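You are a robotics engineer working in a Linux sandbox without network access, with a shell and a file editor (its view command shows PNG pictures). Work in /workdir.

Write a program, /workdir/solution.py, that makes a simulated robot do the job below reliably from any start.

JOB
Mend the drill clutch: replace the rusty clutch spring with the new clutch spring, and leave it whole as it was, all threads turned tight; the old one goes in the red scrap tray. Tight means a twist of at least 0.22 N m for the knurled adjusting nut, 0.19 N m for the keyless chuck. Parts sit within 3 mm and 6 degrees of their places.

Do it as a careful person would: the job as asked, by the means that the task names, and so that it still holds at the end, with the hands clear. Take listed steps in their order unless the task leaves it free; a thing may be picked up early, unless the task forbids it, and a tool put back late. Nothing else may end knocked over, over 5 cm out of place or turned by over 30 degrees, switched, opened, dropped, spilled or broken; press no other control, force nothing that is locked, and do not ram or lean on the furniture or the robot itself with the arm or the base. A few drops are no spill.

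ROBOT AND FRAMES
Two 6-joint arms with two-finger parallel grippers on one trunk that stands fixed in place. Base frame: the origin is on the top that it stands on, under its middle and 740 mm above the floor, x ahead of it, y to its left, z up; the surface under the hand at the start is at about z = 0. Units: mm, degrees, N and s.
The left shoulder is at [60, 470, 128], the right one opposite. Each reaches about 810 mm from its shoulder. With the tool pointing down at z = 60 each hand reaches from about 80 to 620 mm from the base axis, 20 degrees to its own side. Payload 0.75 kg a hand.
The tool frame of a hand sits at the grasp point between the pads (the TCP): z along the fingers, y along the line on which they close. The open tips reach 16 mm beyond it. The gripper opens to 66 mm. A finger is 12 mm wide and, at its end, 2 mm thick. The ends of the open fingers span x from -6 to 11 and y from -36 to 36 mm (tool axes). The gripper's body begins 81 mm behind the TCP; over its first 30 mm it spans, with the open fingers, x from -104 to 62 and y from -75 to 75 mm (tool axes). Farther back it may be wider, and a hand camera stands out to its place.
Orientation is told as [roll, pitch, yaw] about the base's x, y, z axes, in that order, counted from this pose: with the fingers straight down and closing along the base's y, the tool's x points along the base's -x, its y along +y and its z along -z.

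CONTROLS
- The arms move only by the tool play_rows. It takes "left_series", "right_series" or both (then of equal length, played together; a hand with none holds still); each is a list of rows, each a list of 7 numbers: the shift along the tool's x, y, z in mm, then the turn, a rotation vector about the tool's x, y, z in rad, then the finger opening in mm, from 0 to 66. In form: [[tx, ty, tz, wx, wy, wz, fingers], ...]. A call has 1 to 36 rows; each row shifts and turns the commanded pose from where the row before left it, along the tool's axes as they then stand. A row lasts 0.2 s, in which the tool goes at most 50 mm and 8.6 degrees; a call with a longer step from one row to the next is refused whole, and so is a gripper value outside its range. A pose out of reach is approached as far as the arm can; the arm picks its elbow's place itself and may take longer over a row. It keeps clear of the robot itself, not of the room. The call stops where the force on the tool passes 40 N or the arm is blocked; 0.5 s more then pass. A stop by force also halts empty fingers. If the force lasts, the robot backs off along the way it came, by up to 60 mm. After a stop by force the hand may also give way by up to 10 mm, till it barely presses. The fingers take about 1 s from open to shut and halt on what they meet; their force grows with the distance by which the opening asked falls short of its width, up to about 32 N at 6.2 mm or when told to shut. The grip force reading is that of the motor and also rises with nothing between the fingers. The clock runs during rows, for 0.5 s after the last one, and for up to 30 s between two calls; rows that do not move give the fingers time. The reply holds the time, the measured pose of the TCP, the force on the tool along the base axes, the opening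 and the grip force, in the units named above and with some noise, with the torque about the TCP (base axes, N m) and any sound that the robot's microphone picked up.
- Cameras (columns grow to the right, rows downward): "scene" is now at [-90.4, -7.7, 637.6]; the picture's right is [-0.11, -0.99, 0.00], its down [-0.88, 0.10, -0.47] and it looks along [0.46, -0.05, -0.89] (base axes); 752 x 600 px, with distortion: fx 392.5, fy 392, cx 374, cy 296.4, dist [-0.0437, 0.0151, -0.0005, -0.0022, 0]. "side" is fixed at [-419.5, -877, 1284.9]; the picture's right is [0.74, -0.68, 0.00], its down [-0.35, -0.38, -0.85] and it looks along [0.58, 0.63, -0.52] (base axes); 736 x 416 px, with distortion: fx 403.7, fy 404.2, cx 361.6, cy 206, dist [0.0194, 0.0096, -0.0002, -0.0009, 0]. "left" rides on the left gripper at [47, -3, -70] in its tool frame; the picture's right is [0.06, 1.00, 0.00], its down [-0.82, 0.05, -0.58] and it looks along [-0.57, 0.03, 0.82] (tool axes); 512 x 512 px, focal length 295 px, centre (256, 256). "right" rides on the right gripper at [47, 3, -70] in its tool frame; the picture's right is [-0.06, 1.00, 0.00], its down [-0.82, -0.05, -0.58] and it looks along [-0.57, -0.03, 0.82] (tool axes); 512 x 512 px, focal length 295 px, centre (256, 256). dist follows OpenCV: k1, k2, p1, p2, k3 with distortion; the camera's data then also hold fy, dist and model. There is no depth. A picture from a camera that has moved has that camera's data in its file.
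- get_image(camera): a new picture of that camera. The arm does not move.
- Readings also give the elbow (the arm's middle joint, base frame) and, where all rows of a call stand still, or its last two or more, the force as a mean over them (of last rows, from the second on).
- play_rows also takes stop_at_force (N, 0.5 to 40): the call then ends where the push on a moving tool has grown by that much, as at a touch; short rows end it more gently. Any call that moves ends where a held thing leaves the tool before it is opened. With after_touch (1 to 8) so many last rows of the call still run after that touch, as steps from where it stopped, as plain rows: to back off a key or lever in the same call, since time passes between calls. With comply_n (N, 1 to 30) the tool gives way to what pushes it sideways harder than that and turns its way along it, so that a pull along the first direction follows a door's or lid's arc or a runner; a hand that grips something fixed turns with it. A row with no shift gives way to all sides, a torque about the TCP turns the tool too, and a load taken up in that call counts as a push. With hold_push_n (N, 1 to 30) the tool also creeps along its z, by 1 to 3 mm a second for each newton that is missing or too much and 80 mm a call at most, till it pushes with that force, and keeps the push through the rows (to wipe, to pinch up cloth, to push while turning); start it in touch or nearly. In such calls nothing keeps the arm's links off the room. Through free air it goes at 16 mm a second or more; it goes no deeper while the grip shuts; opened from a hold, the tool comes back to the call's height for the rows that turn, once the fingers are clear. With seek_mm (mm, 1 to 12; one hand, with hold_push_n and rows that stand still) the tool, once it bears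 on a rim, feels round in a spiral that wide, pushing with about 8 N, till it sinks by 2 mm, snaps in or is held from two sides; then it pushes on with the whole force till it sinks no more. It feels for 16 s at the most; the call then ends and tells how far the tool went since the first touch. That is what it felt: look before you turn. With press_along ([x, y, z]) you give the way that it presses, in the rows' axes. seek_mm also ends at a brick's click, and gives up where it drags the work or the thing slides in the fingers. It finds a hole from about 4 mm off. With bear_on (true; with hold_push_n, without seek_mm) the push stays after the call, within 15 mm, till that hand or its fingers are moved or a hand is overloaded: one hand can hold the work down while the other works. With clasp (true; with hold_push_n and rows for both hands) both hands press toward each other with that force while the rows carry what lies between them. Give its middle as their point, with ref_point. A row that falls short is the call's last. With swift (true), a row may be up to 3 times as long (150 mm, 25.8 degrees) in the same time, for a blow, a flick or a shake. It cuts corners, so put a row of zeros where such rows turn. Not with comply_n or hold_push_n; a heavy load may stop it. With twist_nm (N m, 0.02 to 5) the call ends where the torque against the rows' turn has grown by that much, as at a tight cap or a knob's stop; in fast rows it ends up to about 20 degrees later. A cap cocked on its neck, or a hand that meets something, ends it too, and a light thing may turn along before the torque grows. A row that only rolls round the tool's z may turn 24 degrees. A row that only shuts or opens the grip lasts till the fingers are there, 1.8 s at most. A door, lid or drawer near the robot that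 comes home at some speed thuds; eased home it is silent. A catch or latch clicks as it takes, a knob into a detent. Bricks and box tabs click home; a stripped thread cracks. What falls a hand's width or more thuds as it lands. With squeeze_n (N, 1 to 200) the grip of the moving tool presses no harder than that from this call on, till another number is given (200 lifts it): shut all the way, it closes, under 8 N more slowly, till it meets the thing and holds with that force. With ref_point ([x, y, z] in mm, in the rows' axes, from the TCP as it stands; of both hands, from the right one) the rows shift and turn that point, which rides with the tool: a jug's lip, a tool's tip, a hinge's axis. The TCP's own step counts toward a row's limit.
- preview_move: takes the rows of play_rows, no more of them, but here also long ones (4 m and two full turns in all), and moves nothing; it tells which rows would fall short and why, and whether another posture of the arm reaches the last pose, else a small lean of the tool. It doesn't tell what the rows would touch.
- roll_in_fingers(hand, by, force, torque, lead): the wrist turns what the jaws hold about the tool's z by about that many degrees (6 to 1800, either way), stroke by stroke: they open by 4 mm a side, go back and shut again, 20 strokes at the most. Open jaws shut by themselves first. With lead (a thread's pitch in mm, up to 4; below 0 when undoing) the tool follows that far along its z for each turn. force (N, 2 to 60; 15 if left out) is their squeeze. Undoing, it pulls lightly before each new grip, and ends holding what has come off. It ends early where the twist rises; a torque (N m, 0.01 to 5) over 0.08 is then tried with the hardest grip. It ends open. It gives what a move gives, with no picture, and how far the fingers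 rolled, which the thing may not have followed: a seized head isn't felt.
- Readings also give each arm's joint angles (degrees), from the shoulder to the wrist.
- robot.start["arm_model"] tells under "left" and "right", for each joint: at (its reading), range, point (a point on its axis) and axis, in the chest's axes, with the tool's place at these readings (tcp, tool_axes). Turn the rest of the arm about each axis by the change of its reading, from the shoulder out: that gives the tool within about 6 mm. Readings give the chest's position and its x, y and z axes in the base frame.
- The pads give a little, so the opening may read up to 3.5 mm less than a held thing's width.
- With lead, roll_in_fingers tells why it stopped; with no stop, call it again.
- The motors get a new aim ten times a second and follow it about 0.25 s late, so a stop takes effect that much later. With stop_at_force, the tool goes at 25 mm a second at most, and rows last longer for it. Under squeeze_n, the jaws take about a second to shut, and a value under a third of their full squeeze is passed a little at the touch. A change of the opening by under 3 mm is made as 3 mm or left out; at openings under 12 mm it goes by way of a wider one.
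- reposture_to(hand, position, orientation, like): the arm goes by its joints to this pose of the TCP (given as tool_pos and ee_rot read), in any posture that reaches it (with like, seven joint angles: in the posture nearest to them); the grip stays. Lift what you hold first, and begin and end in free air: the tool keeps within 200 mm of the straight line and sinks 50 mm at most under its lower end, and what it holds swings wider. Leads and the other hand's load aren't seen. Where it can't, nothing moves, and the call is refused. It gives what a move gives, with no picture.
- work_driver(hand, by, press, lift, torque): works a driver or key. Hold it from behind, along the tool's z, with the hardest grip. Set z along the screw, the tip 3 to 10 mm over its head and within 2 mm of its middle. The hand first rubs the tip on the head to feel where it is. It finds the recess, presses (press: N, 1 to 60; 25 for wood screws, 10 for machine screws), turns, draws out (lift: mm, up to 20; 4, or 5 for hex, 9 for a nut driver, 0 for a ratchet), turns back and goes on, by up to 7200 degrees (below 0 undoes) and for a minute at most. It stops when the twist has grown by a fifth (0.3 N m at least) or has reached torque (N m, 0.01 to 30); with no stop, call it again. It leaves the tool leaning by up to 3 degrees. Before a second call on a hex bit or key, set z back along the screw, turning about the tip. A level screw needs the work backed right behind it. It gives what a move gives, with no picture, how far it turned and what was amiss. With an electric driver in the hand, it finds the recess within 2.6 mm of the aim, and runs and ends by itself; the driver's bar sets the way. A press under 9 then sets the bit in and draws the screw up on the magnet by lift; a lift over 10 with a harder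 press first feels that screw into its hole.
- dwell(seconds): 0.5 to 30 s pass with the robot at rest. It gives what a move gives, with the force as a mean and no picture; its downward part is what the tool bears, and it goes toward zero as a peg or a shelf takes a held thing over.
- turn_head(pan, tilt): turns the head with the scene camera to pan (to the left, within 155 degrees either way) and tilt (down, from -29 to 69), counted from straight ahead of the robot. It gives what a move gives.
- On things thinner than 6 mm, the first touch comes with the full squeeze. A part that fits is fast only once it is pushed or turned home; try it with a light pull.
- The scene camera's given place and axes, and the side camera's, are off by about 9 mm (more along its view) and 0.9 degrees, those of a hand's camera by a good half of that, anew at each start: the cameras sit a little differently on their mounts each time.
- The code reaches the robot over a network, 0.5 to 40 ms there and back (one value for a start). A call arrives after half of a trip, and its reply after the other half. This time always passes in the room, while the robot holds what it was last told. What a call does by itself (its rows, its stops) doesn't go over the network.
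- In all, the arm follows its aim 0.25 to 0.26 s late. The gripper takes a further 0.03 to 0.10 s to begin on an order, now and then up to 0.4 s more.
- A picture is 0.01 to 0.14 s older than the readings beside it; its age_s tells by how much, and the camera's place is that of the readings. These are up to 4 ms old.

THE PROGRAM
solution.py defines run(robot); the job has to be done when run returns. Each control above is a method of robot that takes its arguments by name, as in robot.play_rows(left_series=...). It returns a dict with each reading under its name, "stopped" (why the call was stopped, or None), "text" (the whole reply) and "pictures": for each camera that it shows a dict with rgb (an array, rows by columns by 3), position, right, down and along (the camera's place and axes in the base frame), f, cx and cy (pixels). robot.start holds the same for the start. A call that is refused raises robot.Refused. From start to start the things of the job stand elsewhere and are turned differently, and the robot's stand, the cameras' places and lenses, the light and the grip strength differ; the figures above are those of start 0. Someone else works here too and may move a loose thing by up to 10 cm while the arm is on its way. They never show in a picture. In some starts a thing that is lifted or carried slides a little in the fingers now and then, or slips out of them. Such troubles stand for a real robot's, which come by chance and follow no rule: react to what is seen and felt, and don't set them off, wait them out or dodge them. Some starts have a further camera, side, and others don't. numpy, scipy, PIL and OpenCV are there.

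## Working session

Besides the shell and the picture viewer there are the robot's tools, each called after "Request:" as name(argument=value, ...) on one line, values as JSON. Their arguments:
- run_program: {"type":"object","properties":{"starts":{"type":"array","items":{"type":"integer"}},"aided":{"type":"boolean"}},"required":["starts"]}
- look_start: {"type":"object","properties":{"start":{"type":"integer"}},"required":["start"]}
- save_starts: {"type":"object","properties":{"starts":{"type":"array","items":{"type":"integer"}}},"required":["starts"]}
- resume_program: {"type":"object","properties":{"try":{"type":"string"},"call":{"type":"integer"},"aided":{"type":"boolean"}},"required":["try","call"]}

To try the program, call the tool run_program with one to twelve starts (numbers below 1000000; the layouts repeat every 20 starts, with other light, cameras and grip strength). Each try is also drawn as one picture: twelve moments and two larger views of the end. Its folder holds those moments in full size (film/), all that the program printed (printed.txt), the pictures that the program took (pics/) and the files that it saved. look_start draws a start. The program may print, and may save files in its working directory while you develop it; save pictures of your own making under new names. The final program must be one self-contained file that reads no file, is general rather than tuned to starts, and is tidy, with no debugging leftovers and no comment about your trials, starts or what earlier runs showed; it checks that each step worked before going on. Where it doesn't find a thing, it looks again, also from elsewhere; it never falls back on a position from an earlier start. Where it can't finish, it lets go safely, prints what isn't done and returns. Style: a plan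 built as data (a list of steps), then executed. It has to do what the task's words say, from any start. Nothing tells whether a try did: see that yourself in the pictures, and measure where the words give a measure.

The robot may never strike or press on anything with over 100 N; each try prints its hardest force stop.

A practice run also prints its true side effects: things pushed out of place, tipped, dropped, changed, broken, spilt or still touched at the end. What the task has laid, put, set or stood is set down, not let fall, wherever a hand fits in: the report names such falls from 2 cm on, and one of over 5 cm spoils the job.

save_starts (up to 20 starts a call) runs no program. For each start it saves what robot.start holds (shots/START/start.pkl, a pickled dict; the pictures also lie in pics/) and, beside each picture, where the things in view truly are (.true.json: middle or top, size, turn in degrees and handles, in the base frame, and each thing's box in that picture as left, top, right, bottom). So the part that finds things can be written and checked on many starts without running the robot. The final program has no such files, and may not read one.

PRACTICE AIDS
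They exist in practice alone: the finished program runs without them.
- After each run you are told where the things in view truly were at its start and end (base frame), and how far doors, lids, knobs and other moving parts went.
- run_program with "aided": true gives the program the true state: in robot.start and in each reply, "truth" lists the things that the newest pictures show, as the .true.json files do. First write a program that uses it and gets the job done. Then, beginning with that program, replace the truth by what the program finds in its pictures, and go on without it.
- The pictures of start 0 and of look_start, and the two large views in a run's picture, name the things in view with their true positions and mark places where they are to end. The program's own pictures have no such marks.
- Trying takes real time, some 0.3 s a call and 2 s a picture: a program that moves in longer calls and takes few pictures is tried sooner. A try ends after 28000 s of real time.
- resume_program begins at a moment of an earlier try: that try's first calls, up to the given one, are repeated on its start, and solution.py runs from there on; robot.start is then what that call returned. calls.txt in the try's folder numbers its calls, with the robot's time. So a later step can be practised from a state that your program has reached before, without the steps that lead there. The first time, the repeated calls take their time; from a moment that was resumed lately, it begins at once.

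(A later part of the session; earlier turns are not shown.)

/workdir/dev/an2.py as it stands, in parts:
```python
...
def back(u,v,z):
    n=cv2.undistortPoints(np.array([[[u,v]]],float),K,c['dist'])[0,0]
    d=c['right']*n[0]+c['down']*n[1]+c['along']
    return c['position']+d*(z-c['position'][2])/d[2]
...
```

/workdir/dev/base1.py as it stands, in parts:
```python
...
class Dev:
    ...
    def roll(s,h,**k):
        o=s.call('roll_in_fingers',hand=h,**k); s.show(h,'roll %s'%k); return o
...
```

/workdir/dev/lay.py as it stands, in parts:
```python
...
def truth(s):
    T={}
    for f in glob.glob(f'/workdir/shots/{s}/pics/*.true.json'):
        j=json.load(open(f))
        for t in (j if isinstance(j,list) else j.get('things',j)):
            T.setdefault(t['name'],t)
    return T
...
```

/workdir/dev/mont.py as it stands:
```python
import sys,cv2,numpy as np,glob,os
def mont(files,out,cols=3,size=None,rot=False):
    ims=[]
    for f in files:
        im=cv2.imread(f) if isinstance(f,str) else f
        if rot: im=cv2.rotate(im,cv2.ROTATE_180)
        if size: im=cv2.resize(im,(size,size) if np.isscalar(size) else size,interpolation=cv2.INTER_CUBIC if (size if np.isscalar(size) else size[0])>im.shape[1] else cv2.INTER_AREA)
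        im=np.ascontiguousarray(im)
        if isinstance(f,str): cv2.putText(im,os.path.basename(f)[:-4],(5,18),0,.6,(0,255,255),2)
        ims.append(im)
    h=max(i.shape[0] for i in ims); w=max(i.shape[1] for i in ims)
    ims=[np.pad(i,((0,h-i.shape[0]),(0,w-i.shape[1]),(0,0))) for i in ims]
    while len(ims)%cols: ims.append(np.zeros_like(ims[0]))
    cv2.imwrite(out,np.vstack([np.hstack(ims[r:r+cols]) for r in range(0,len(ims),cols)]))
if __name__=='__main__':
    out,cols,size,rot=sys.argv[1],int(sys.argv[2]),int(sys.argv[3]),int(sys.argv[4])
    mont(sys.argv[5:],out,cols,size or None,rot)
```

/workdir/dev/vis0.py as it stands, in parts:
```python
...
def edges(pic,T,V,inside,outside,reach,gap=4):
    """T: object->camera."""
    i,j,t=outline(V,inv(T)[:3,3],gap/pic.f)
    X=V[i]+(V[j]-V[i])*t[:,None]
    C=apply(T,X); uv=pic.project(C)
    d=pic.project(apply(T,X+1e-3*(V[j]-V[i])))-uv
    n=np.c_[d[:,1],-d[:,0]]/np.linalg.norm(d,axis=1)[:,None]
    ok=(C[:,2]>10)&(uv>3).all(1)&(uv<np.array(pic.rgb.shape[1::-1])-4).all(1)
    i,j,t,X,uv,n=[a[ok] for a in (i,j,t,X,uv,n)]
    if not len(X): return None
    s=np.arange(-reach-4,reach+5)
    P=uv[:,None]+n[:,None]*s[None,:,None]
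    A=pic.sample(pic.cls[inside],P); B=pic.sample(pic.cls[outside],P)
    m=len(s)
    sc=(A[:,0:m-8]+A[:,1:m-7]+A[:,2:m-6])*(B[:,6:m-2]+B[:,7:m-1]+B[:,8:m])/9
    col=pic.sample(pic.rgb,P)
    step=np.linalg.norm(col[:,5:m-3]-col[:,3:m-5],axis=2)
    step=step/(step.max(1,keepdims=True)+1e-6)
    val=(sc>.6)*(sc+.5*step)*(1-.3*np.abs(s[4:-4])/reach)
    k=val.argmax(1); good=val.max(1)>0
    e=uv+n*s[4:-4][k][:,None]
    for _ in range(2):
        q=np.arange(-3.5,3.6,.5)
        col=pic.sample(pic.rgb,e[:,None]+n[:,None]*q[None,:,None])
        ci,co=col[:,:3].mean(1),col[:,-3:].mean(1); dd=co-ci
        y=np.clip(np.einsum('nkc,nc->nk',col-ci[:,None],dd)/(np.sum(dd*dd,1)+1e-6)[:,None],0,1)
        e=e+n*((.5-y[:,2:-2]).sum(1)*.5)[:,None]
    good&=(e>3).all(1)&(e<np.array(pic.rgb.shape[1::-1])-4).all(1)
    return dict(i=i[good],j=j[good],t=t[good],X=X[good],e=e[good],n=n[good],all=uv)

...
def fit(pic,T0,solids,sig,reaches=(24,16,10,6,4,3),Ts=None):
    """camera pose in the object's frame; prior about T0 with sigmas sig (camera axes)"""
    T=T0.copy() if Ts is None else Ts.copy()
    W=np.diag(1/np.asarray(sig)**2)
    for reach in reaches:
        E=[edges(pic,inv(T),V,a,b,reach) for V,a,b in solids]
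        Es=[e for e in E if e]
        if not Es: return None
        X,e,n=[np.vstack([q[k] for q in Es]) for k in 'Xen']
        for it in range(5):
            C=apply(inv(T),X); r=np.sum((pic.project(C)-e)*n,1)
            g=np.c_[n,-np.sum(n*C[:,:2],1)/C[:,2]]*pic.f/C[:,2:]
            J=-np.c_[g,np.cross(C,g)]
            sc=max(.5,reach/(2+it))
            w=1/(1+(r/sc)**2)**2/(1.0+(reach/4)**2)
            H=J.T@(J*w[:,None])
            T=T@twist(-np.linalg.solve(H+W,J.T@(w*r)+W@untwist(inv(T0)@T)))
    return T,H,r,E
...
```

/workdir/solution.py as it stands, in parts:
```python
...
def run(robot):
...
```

View /workdir/pics/a.png

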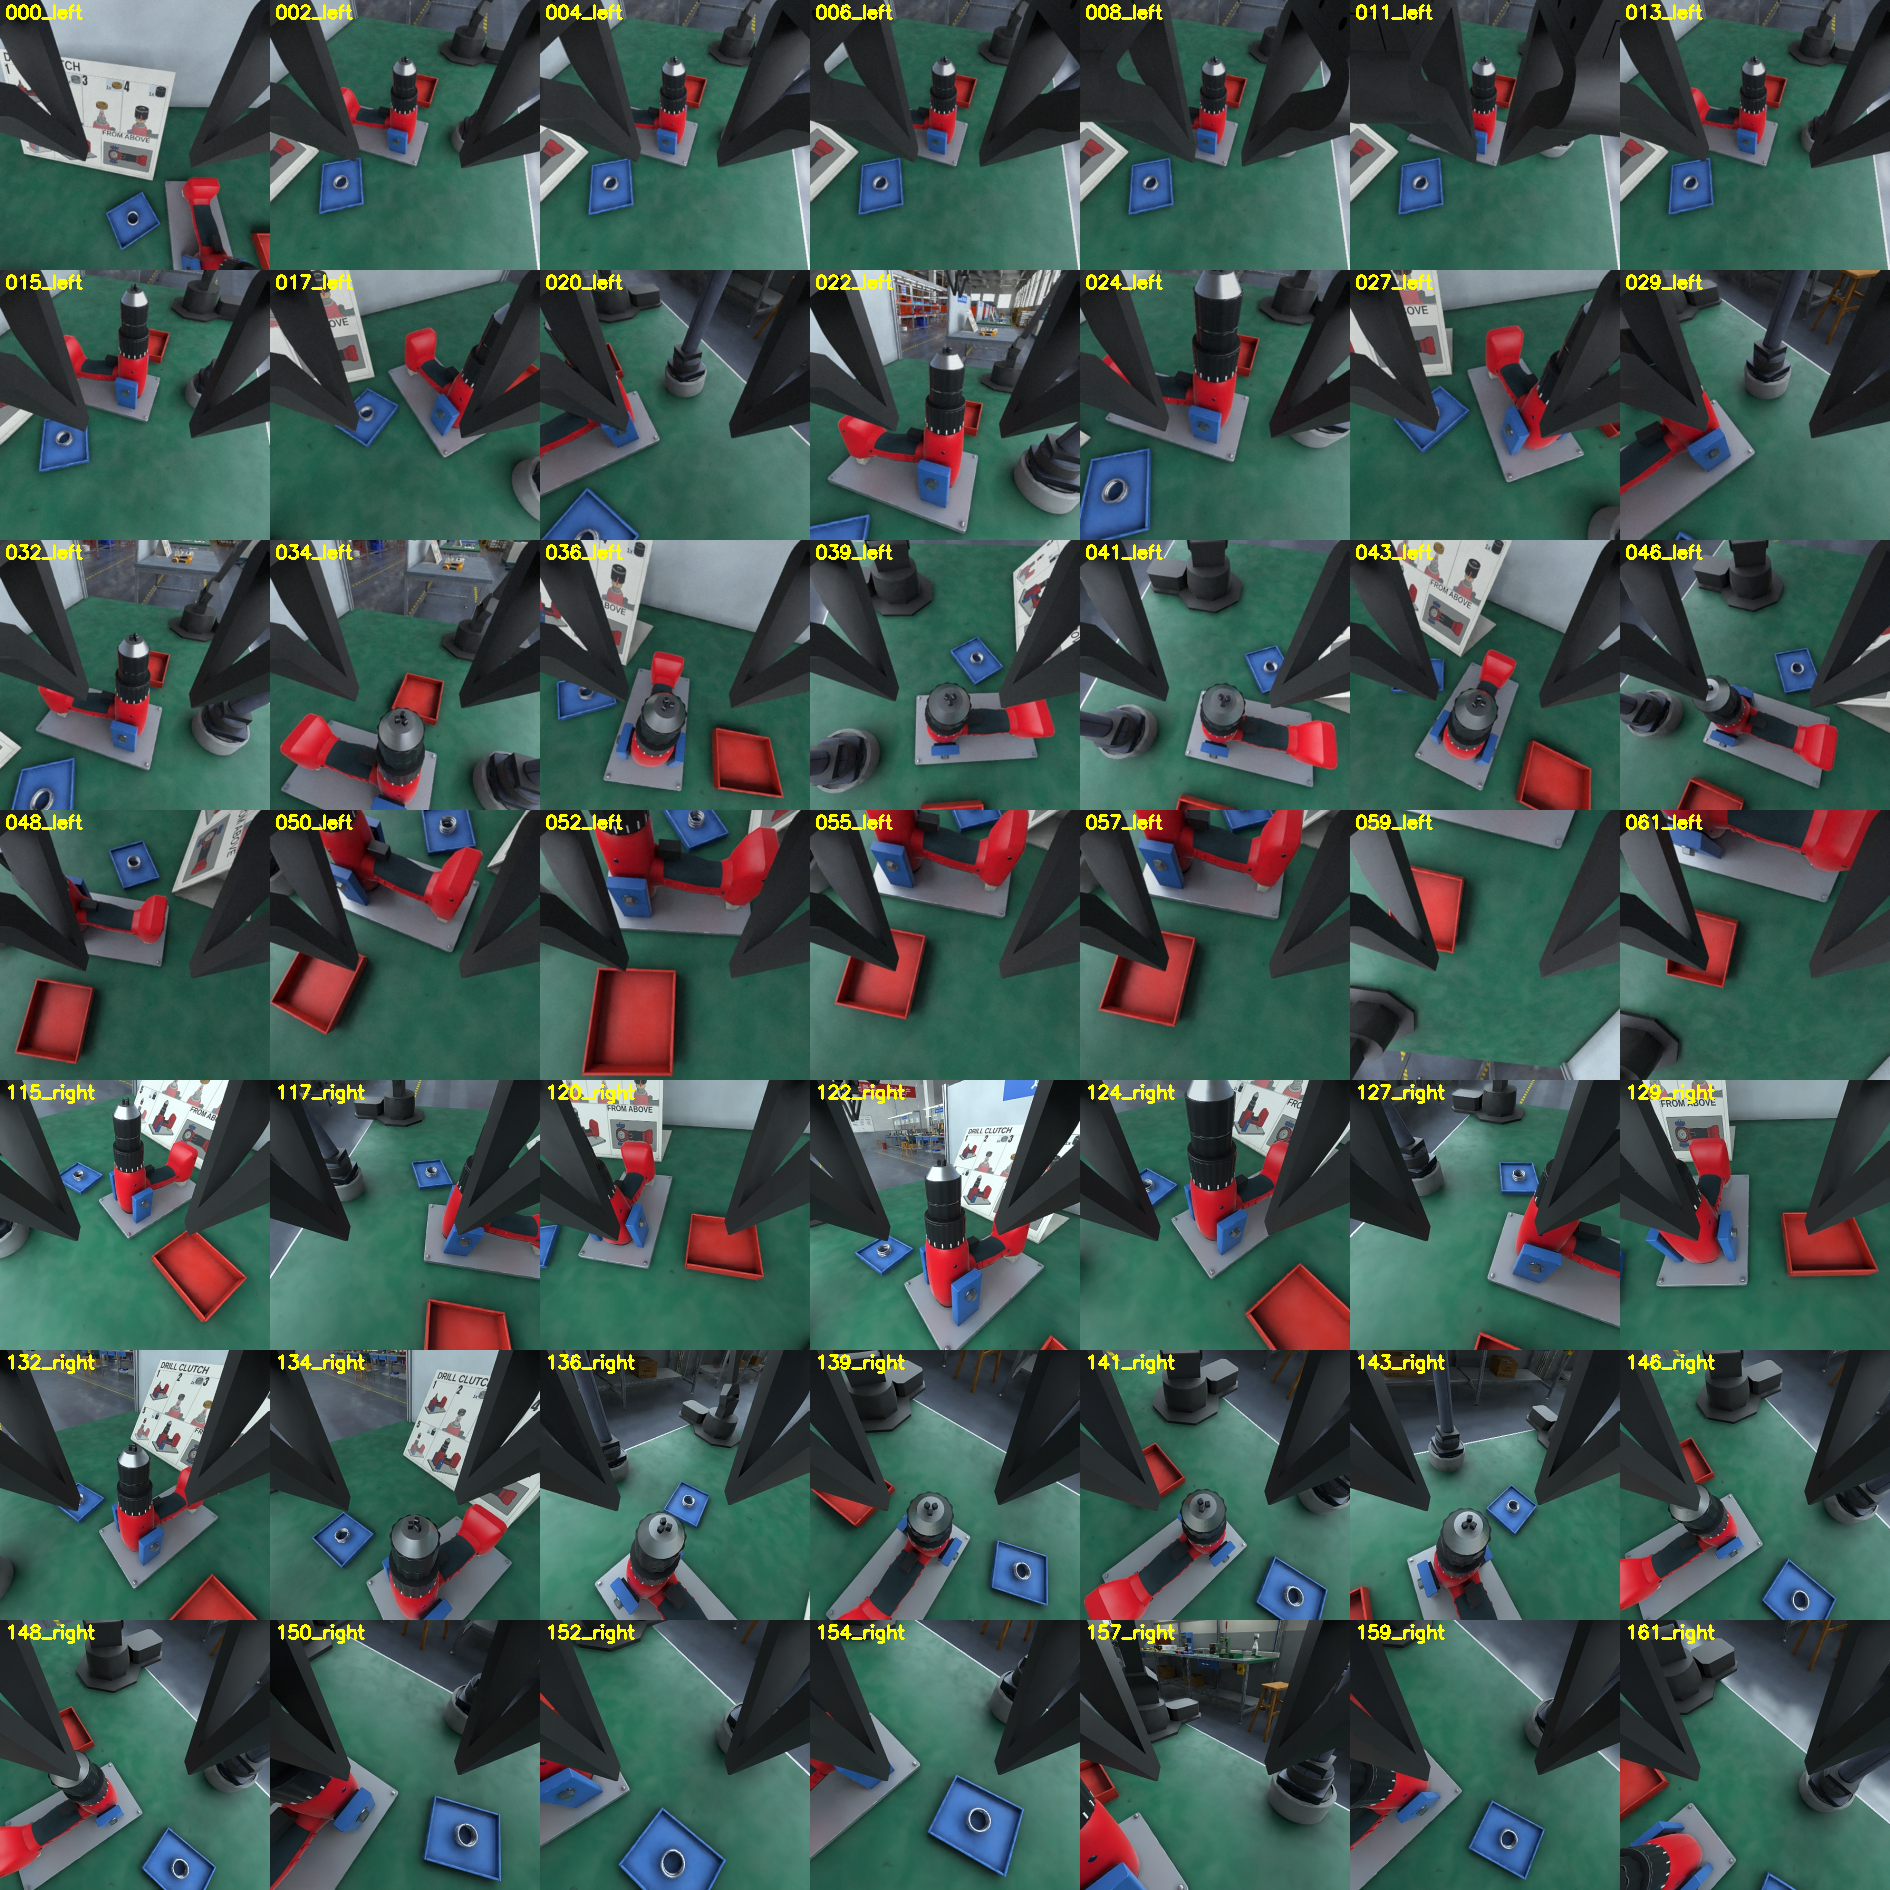

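```bash
cd /workdir/dev; cat > data.py <<'EOF'
import pickle,glob,numpy as np,os
from lay import truth
def load(run,cams=('left','right')):
    out=[]; last=None
    for ent in pickle.load(open('/workdir/runs/'+run+'/log.pkl','rb')):
        name,k,o=ent[:3]
        if 'left_tool_pos' in o: last={a:b for a,b in o.items() if a!='pictures'}
        if name=='get_image' and k['camera'] in cams and last: out.append(dict(h=k['camera'],d=o['pictures'][k['camera']],o=last,run=run,truth=o.get('truth')))
    return out
def startof(run): return int(run.split('start')[1])
def drill(run): return np.array([*truth(startof(run)%20)['keyless chuck']['centre'][:2],0.])
EOF
cat > an4.py <<'EOF'
import pickle,numpy as np,cv2
np.set_printoptions(precision=3,suppress=True,linewidth=200)
for s in range(20):
    st=pickle.load(open(f'../shots/{s}/start.pkl','rb'))
    row=[]
    for c in ('left','right','scene'):
        im=st['pictures'][c]['rgb'].astype(float); r,g,b=im.transpose(2,0,1)
        m=(g>1.3*r)&(g>b*1.05)&(g>40)
        med=np.median(im[m],0)
        row.append(f'{c} n={m.mean():.2f} {med[1]:.0f} {med/med[1]} f={st["pictures"][c]["f"]:.1f} c={st["pictures"][c]["cx"]:.1f}')
    print(s,*row)
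EOF
python3 an4.py; python3 -c "
import pickle;s=pickle.load(open('/workdir/shots/3/start.pkl','rb'));print({k:v for k,v in s['pictures']['left'].items() if k!='rgb'})"
```

```text
0 left n=0.29 87 [0.494 1.    0.793] f=294.7 c=256.0 right n=0.45 112 [0.518 1.    0.777] f=294.7 c=256.0 scene n=0.39 116 [0.483 1.    0.802] f=392.5 c=374.0
1 left n=0.38 101 [0.495 1.    0.802] f=294.7 c=256.0 right n=0.40 104 [0.452 1.    0.817] f=294.7 c=256.0 scene n=0.32 114 [0.474 1.    0.798] f=340.0 c=374.0
2 left n=0.25 105 [0.486 1.    0.762] f=294.7 c=256.0 right n=0.36 122 [0.484 1.    0.779] f=294.7 c=256.0 scene n=0.37 105 [0.543 1.    0.743] f=370.9 c=374.0
3 left n=0.35 129 [0.496 1.    0.783] f=294.7 c=256.0 right n=0.40 118 [0.483 1.    0.805] f=294.7 c=256.0 scene n=0.45 110 [0.482 1.    0.791] f=406.9 c=374.0
4 left n=0.30 110 [0.518 1.    0.809] f=294.7 c=256.0 right n=0.45 120 [0.508 1.    0.792] f=294.7 c=256.0 scene n=0.32 103 [0.485 1.    0.796] f=343.6 c=374.0
5 left n=0.28 93 [0.473 1.    0.806] f=294.7 c=256.0 right n=0.38 122 [0.459 1.    0.828] f=294.7 c=256.0 scene n=0.27 125 [0.496 1.    0.8  ] f=300.2 c=374.0
6 left n=0.28 95 [0.495 1.    0.768] f=294.7 c=256.0 right n=0.41 122 [0.492 1.    0.77 ] f=294.7 c=256.0 scene n=0.08 130 [0.477 1.    0.777] f=626.7 c=374.0
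7 left n=0.32 88 [0.455 1.    0.818] f=294.7 c=256.0 right n=0.41 107 [0.477 1.    0.841] f=294.7 c=256.0 scene n=0.12 111 [0.468 1.    0.838] f=481.8 c=374.0
8 left n=0.39 110 [0.482 1.    0.809] f=294.7 c=256.0 right n=0.35 111 [0.477 1.    0.82 ] f=294.7 c=256.0 scene n=0.19 113 [0.478 1.    0.805] f=445.7 c=374.0
9 left n=0.24 106 [0.519 1.    0.802] f=294.7 c=256.0 right n=0.38 87 [0.471 1.    0.805] f=294.7 c=256.0 scene n=0.42 112 [0.464 1.    0.812] f=389.9 c=374.0
10 left n=0.34 95 [0.453 1.    0.832] f=294.7 c=256.0 right n=0.44 114 [0.465 1.    0.816] f=294.7 c=256.0 scene n=0.36 142 [0.451 1.    0.831] f=336.5 c=374.0
11 left n=0.26 81 [0.481 1.    0.802] f=294.7 c=256.0 right n=0.37 115 [0.47  1.    0.835] f=294.7 c=256.0 scene n=0.28 109 [0.495 1.    0.789] f=297.8 c=374.0
12 left n=0.41 95 [0.505 1.    0.747] f=294.7 c=256.0 right n=0.45 115 [0.496 1.    0.765] f=294.7 c=256.0 scene n=0.27 116 [0.474 1.    0.784] f=317.6 c=374.0
13 left n=0.36 112 [0.518 1.    0.768] f=294.7 c=256.0 right n=0.45 100 [0.48 1.   0.8 ] f=294.7 c=256.0 scene n=0.33 106 [0.481 1.    0.774] f=364.3 c=374.0
14 left n=0.43 96 [0.49  1.    0.802] f=294.7 c=256.0 right n=0.46 110 [0.491 1.    0.8  ] f=294.7 c=256.0 scene n=0.40 107 [0.495 1.    0.794] f=360.6 c=374.0
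15 left n=0.39 79 [0.481 1.    0.823] f=294.7 c=256.0 right n=0.45 108 [0.5   1.    0.806] f=294.7 c=256.0 scene n=0.36 113 [0.487 1.    0.814] f=361.5 c=374.0
16 left n=0.34 99 [0.505 1.    0.768] f=294.7 c=256.0 right n=0.40 104 [0.519 1.    0.76 ] f=294.7 c=256.0 scene n=0.12 108 [0.491 1.    0.787] f=615.6 c=374.0
17 left n=0.43 86 [0.523 1.    0.791] f=294.7 c=256.0 right n=0.43 128 [0.508 1.    0.789] f=294.7 c=256.0 scene n=0.12 113 [0.513 1.    0.805] f=714.7 c=374.0
18 left n=0.34 107 [0.505 1.    0.766] f=294.7 c=256.0 right n=0.35 116 [0.474 1.    0.802] f=294.7 c=256.0 scene n=0.39 95 [0.474 1.    0.789] f=351.6 c=374.0
19 left n=0.40 117 [0.487 1.    0.778] f=294.7 c=256.0 right n=0.46 119 [0.487 1.    0.807] f=294.7 c=256.0 scene n=0.43 108 [0.491 1.    0.787] f=389.2 c=374.0
{'position': array([253.7, 464.7, 396.1]), 'right': array([-0.0582,  0.9983,  0.0015]), 'down': array([0.8236, 0.0471, 0.5652]), 'along': array([ 0.5641,  0.0341, -0.825 ]), 'f': 294.7, 'cx': 256.0, 'cy': 256.0, 'age_s': 0.019}
```

```bash
cd /workdir/dev; cat > vis1.py <<'EOF'
import numpy as np, cv2
from scipy.spatial import ConvexHull
from scipy.spatial.transform import Rotation as Rot

def pose(R=np.eye(3), p=(0,0,0)):
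    T=np.eye(4); T[:3,:3]=R; T[:3,3]=p; return T
def inv(T): return pose(T[:3,:3].T,-T[:3,:3].T@T[:3,3])
def apply(T,X): return np.asarray(X,float)@T[:3,:3].T+T[:3,3]
def rotv(v): return Rot.from_rotvec(v).as_matrix()
def twist(x): return pose(rotv(x[3:]),x[:3])
def untwist(T): return np.r_[T[:3,3],Rot.from_matrix(T[:3,:3]).as_rotvec()]
def ramp(x,a,b): return np.clip((x-a)/(b-a),0,1)

class Picture:
    def __init__(s,d):
        rgb=np.asarray(d['rgb']).astype(np.float32)
        r,g,b=rgb[::3,::3].reshape(-1,3).T
        mat=(g>1.5*r)&(g>1.08*b)&(g>45)
        if mat.sum()>500: rgb*=np.float32([54,110,88])/np.median(np.c_[r,g,b][mat],0)
        s.rgb=rgb
        s.f,s.c=d['f'],np.array([d['cx'],d['cy']])-.5
        s.told=pose(Rot.from_matrix(np.array([d['right'],d['down'],d['along']]).T).as_matrix(),d['position'])
        r,g,b=cv2.split(cv2.GaussianBlur(rgb,(0,0),0.7))
        a=(g-r)/(g+r+12); bb=(b-g)/(b+g+12); v=(r+g+b)/3
        s.a,s.b,s.v=a,bb,v
        c={}
        c['green']=ramp(a,.13,.2)*ramp(bb,.02,-.03)
        c['blue']=ramp(bb,.09,.16)*ramp(a,.05,.12)
        c['red']=ramp(a,-.28,-.38)
        c['plain']=ramp(np.abs(a),.2,.13)*ramp(np.abs(bb),.16,.1)
        c['grey']=c['plain']*ramp(v,60,80)
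        for k in list(c): c['not '+k]=1-c[k]
        s.cls=c
        s.size=np.array(rgb.shape[1::-1])
    def project(s,X): return s.c+s.f*X[...,:2]/np.maximum(X[...,2:],1e-3)
    def sample(s,im,uv):
        return cv2.remap(im,uv[...,0].astype(np.float32),uv[...,1].astype(np.float32),cv2.INTER_LINEAR,borderMode=cv2.BORDER_REPLICATE)
    def within(s,uv): return (uv>3).all(-1)&(uv<s.size-4).all(-1)

class Solid:
    def __init__(s,V,inside=None,outside=None):
        s.V,s.inside,s.outside=np.asarray(V,float),inside,outside
        s.faces=np.unique(ConvexHull(s.V,qhull_options='QJ').equations.round(3),axis=0) if np.ptp(s.V,axis=0).min()>0 else None
    def hides(s,eye,X,grow=0):
        if s.faces is None: return np.zeros(len(X),bool)
        gap=s.faces[:,:3]@eye+s.faces[:,3]-grow
        rate=(X-eye)@s.faces[:,:3].T
        t=-gap/np.where(np.abs(rate)<1e-9,1e-9,rate)
        near=np.where(rate<0,t,0).max(1); far=np.where(rate>=0,t,np.inf).min(1)
        return (near<far)&(near<.985)

def outline(V,eye,gap):
    D=V-eye; D/=np.linalg.norm(D,axis=1)[:,None]
    w=D.mean(0); w/=np.linalg.norm(w)
    u=np.cross(w,[0.31,0.52,0.79]); u/=np.linalg.norm(u)
    P=np.c_[D@u,D@np.cross(w,u)]/np.maximum(D@w,.02)[:,None]
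    h=cv2.convexHull((P*1000).astype(np.float32),returnPoints=False).ravel()
    i,j=h,np.roll(h,-1)
    L=np.linalg.norm(D[i]-D[j],axis=1); cum=np.r_[0,np.cumsum(L)]
    t=np.arange(gap/2,cum[-1],gap); k=np.searchsorted(cum,t)-1
    return i[k],j[k],(t-cum[k])/L[k]

def edges(pic,T,S,reach,others=(),gap=4):
    """T: object->camera."""
    V=S.V; eye=inv(T)[:3,3]
    i,j,t=outline(V,eye,gap/pic.f)
    X=V[i]+(V[j]-V[i])*t[:,None]
    C=apply(T,X); uv=pic.project(C)
    d=pic.project(apply(T,X+1e-3*(V[j]-V[i])))-uv
    n=np.c_[d[:,1],-d[:,0]]/(np.linalg.norm(d,axis=1)[:,None]+1e-12)
    ok=(C[:,2]>10)&pic.within(uv)
    for O in others:
        if O is not S: ok&=~O.hides(eye,X,1)
    i,j,t,X,uv,n=[a[ok] for a in (i,j,t,X,uv,n)]
    if not len(X): return None
    s=np.arange(-reach-4,reach+5)
    P=uv[:,None]+n[:,None]*s[None,:,None]
    A=pic.sample(pic.cls[S.inside],P); B=pic.sample(pic.cls[S.outside],P)
    m=len(s)
    sc=(A[:,0:m-8]+A[:,1:m-7]+A[:,2:m-6])*(B[:,6:m-2]+B[:,7:m-1]+B[:,8:m])/9
    col=pic.sample(pic.rgb,P)
    step=np.linalg.norm(col[:,5:m-3]-col[:,3:m-5],axis=2)
    step=step/(step.max(1,keepdims=True)+1e-6)
    val=(sc>.6)*(sc+.5*step)*(1-.3*np.abs(s[4:-4])/reach)
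    k=val.argmax(1); good=val.max(1)>0
    e=uv+n*s[4:-4][k][:,None]
    for _ in range(2):
        q=np.arange(-3.5,3.6,.5)
        col=pic.sample(pic.rgb,e[:,None]+n[:,None]*q[None,:,None])
        ci,co=col[:,:3].mean(1),col[:,-3:].mean(1); dd=co-ci
        y=np.clip(np.einsum('nkc,nc->nk',col-ci[:,None],dd)/(np.sum(dd*dd,1)+1e-6)[:,None],0,1)
        e=e+n*((.5-y[:,2:-2]).sum(1)*.5)[:,None]
    good&=pic.within(e)
    return dict(i=i[good],j=j[good],t=t[good],X=X[good],e=e[good],n=n[good],all=uv)

def rbox(x0,x1,y0,y1,z0,z1,r=0,ch=0):
    out=[]
    for z,ins in ((z0,0),(z1-ch,0),(z1,ch)):
        for cx,cy,a0 in ((x1-r,y1-r,0),(x0+r,y1-r,90),(x0+r,y0+r,180),(x1-r,y0+r,270)):
            for a in np.radians(a0+np.array([0,30,60,90])):
                out.append([cx+(r-ins)*np.cos(a),cy+(r-ins)*np.sin(a),z])
    return np.array(out)
def lathe(*prof,n=36):
    a=np.arange(n)*2*np.pi/n
    return np.vstack([np.c_[r*np.cos(a),r*np.sin(a),np.full(n,z)] for r,z in prof])

def jac(pic,C,n):
    g=np.c_[n,-np.sum(n*C[:,:2],1)/C[:,2]]*pic.f/C[:,2:]
    return g,-np.c_[g,np.cross(C,g)]
def fit(pic,T0,solids,sig,reaches=(24,16,10,6,4,3),Ts=None):
    """camera pose in the object's frame; prior about T0 with sigmas sig (camera axes)"""
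    T=T0.copy() if Ts is None else Ts.copy()
    W=np.diag(1/np.asarray(sig)**2)
    for reach in reaches:
        E=[edges(pic,inv(T),S,reach,solids) if S.inside else None for S in solids]
        Es=[e for e in E if e]
        if not Es: return None
        X,e,n=[np.vstack([q[k] for q in Es]) for k in 'Xen']
        for it in range(5):
            C=apply(inv(T),X); r=np.sum((pic.project(C)-e)*n,1)
            g,J=jac(pic,C,n)
            sc=max(.5,reach/(2+it))
            w=1/(1+(r/sc)**2)**2/(1.0+(reach/4)**2)
            H=J.T@(J*w[:,None])
            T=T@twist(-np.linalg.solve(H+W,J.T@(w*r)+W@untwist(inv(T0)@T)))
    return T,H,r,E
def draw(pic,E,k=2):
    im=cv2.resize(np.clip(pic.rgb[:,:,::-1],0,255).astype(np.uint8),None,fx=k,fy=k,interpolation=cv2.INTER_CUBIC)
    for e in E:
        if not e: continue
        for p in e['all']: cv2.circle(im,tuple(np.round((p+.5)*k-.5).astype(int)),1,(255,0,255),-1)
        for p in e['e']: cv2.circle(im,tuple(np.round((p+.5)*k-.5).astype(int)),1,(0,255,255),-1)
    return cv2.rotate(im,cv2.ROTATE_180)
EOF
cat > ba.py <<'EOF'
from vis1 import *
from data import *
from mont import mont
import sys,time
np.set_printoptions(precision=2,suppress=True,linewidth=200)
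P=dict(px0=-55,px1=205,pw=72,pt=10,pr=4,cx=22,cc=0,cyi=36,cyo=50,cz=90,cr=2.5,th=25,tx=55,ty=65,
  b0=24,b1=28,b2=30,b3=30.5,b4=29.5,b5=27.5,b6=25,bz=132,fx0=150,fx1=190,fw=32,fz0=30,fz1=125,fr=10,fc=8,fs=0)
def shapes(p):
    foot=rbox(p['fx0'],p['fx1'],-p['fw'],p['fw'],p['fz0'],p['fz1'],p['fr'],p['fc'])
    foot[:,0]+=p['fs']*(foot[:,2]-80)/50
    return [(rbox(p['px0'],p['px1'],-p['pw'],p['pw'],0,p['pt'],p['pr'],1),'grey','green'),
     (rbox(p['cc']-p['cx'],p['cc']+p['cx'],p['cyi'],p['cyo'],p['pt'],p['cz'],p['cr'],1),'blue','not blue'),
     (rbox(p['cc']-p['cx'],p['cc']+p['cx'],-p['cyo'],-p['cyi'],p['pt'],p['cz'],p['cr'],1),'blue','not blue'),
     (rbox(10-p['tx'],10+p['tx'],-200-p['ty'],-200+p['ty'],0,p['th'],.5,0),'red','green'),
     (lathe((p['b0'],22),(p['b1'],40),(p['b2'],60),(p['b3'],85),(p['b4'],110),(p['b5'],125),(p['b6'],p['bz'])),'red','not red'),
     (foot,'red','not red'),
     (lathe((26.5,134),(26.5,173),(21,219),(12,230),(5,237)),None,None),
     (rbox(20,160,-19,19,45,100,3,3),None,None)]
if os.path.exists('P.pkl'): P.update(pickle.load(open('P.pkl','rb')))
def solids(p): return [Solid(*s) for s in shapes(p)]
SIG=[10,10,10,.06,.06,.06]
def track(pic,T0,S,Ts=None):
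    best=None
    for a in ([None] if Ts is not None else [(0,0),(.06,0),(-.06,0),(0,.06),(0,-.06)]):
        o=fit(pic,T0,S,SIG,reaches=(8,5,3),Ts=Ts) if a is None else fit(pic,T0,S,SIG,Ts=T0@twist([0,0,0,*a,0]))
        if o is None: continue
        n=np.sum(np.abs(o[2])<1)
        if best is None or n>best[0]: best=(n,o)
    return best
if __name__=='__main__':
    runs=sys.argv[2:]
    D=[x for r in runs for i,x in enumerate(load(r)) if not(r.startswith('019') and i%27 in(1,2,3,4,5))]
    print(len(D))
    names=list(P)
    for rnd in range(int(sys.argv[1])):
        S=solids(P); obs=[]; t0=time.time()
        for x in D:
            if x.get('bad'): continue
            pic=Picture(x['d']); T0=inv(pose(p=drill(x['run'])))@pic.told
            b=track(pic,T0,S,x.get('T'))
            if b is None or b[0]<80: x['bad']=1; continue
            x['T']=b[1][0]; x['T0']=T0; x['n']=b[0]
            pic.rgb=pic.cls=pic.a=pic.b=pic.v=None
            obs.append((x,pic,b[1][3]))
        for it in range(6):
            V=[s[0] for s in shapes(P)]
            dV=[[s[0]-v for s,v in zip(shapes({**P,k:P[k]+1}),V)] for k in names]
            dV=[np.array([d[m] for d in dV]) for m in range(len(V))]
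            A=np.eye(len(names))*.05; bb=np.zeros(len(names)); back=[]; R=[]
            for x,pic,E in obs:
                Js=[];Jp=[];r=[]
                Ti=inv(x['T'])
                for m,e in enumerate(E):
                    if not e or not len(e['t']): continue
                    t=e['t'][:,None]
                    C=apply(Ti,V[m][e['i']]*(1-t)+V[m][e['j']]*t)
                    r.append(np.sum((pic.project(C)-e['e'])*e['n'],1)); g,J=jac(pic,C,e['n']); Jp.append(J)
                    Js.append(np.einsum('knc,nc->nk',dV[m][:,e['i']]*(1-t)+dV[m][:,e['j']]*t,g@Ti[:3,:3]))
                    R.append(np.c_[np.full(len(t),m),r[-1]])
                r=np.concatenate(r);Js=np.vstack(Js);Jp=np.vstack(Jp)
                w=1/(1+(r/(1.5 if it<3 else .7))**2)**2
                W=np.diag(1/np.square(SIG))*.1
                Hp=np.linalg.inv(Jp.T@(Jp*w[:,None])+W); B=Js.T@(Jp*w[:,None]); gp=Jp.T@(w*r)+W@untwist(inv(x['T0'])@x['T'])
                A+=Js.T@(Js*w[:,None])-B@Hp@B.T; bb+=Js.T@(w*r)-B@Hp@gp; back.append((Hp,B,gp))
            ds=-np.linalg.solve(A,bb)
            for k,dk in zip(names,ds): P[k]+=dk
            for (x,_,_),(Hp,B,gp) in zip(obs,back): x['T']=x['T']@twist(-Hp@(gp+B.T@ds))
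        R=np.vstack(R)
        print(rnd,len(obs),round(time.time()-t0),{k:round(float(v),1) for k,v in P.items()})
        print([(m,int(np.sum(R[:,0]==m)),round(float(np.median(np.abs(R[R[:,0]==m,1]))),2)) for m in range(6)],flush=True)
    pickle.dump(P,open('P.pkl','wb'))
    S=solids(P); ims=[]
    for x,_,_ in obs[::max(1,len(obs)//12)][:12]:
        pic=Picture(x['d']); ims.append(draw(pic,track(pic,x['T0'],S,x['T'])[1][3],1))
    mont(ims,'../pics/a.png',4)
EOF
time python3 ba.py 4 019_start1 019_start2 019_start7 002_start0
```

```text
143
0 109 37 {'px0': -57.1, 'px1': 192.6, 'pw': 69.8, 'pt': 8.7, 'pr': 4.8, 'cx': 21.9, 'cc': -0.1, 'cyi': 36.8, 'cyo': 50.7, 'cz': 90.0, 'cr': 2.2, 'th': 21.6, 'tx': 55.3, 'ty': 65.5, 'b0': 27.7, 'b1': 29.8, 'b2': 30.4, 'b3': 30.9, 'b4': 30.0, 'b5': 27.9, 'b6': 23.3, 'bz': 132.2, 'fx0': 140.4, 'fx1': 177.6, 'fw': 32.1, 'fz0': 33.9, 'fz1': 129.9, 'fr': 11.6, 'fc': 24.2, 'fs': 0.9}
[(0, 8324, 0.15), (1, 1964, 0.3), (2, 2149, 0.44), (3, 4696, 0.15), (4, 1919, 0.89), (5, 1645, 0.66)]
1 109 5 {'px0': -57.2, 'px1': 192.4, 'pw': 69.8, 'pt': 7.8, 'pr': 4.2, 'cx': 21.8, 'cc': -0.1, 'cyi': 37.0, 'cyo': 50.9, 'cz': 89.9, 'cr': 1.8, 'th': 21.2, 'tx': 55.3, 'ty': 65.5, 'b0': 28.6, 'b1': 29.8, 'b2': 30.0, 'b3': 31.0, 'b4': 30.3, 'b5': 27.8, 'b6': 21.9, 'bz': 131.4, 'fx0': 139.4, 'fx1': 175.8, 'fw': 32.5, 'fz0': 33.7, 'fz1': 125.4, 'fr': 11.5, 'fc': 23.3, 'fs': -0.1}
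[(0, 8512, 0.15), (1, 2123, 0.23), (2, 2258, 0.3), (3, 4814, 0.16), (4, 2161, 0.91), (5, 1967, 0.51)]
2 109 5 {'px0': -57.2, 'px1': 192.4, 'pw': 69.9, 'pt': 7.4, 'pr': 4.1, 'cx': 21.8, 'cc': -0.0, 'cyi': 37.0, 'cyo': 50.9, 'cz': 89.7, 'cr': 1.7, 'th': 21.0, 'tx': 55.3, 'ty': 65.5, 'b0': 28.9, 'b1': 29.5, 'b2': 30.0, 'b3': 30.9, 'b4': 30.6, 'b5': 27.5, 'b6': 21.8, 'bz': 131.3, 'fx0': 140.8, 'fx1': 174.5, 'fw': 32.5, 'fz0': 33.7, 'fz1': 121.8, 'fr': 9.6, 'fc': 19.6, 'fs': -0.1}
[(0, 8508, 0.15), (1, 2131, 0.23), (2, 2268, 0.28), (3, 4819, 0.16), (4, 2189, 0.95), (5, 2141, 0.47)]
3 109 5 {'px0': -57.2, 'px1': 192.5, 'pw': 69.9, 'pt': 7.3, 'pr': 4.0, 'cx': 21.8, 'cc': 0.1, 'cyi': 37.1, 'cyo': 50.9, 'cz': 89.7, 'cr': 1.7, 'th': 21.1, 'tx': 55.3, 'ty': 65.5, 'b0': 29.0, 'b1': 29.3, 'b2': 30.0, 'b3': 30.8, 'b4': 30.8, 'b5': 27.3, 'b6': 22.2, 'bz': 131.8, 'fx0': 141.8, 'fx1': 173.7, 'fw': 32.5, 'fz0': 33.8, 'fz1': 120.0, 'fr': 8.7, 'fc': 17.3, 'fs': -0.2}
[(0, 8526, 0.14), (1, 2125, 0.22), (2, 2269, 0.26), (3, 4811, 0.16), (4, 2219, 1.02), (5, 2362, 0.5)]
real	0m53.411s
user	0m50.793s
sys	0m2.264s
```

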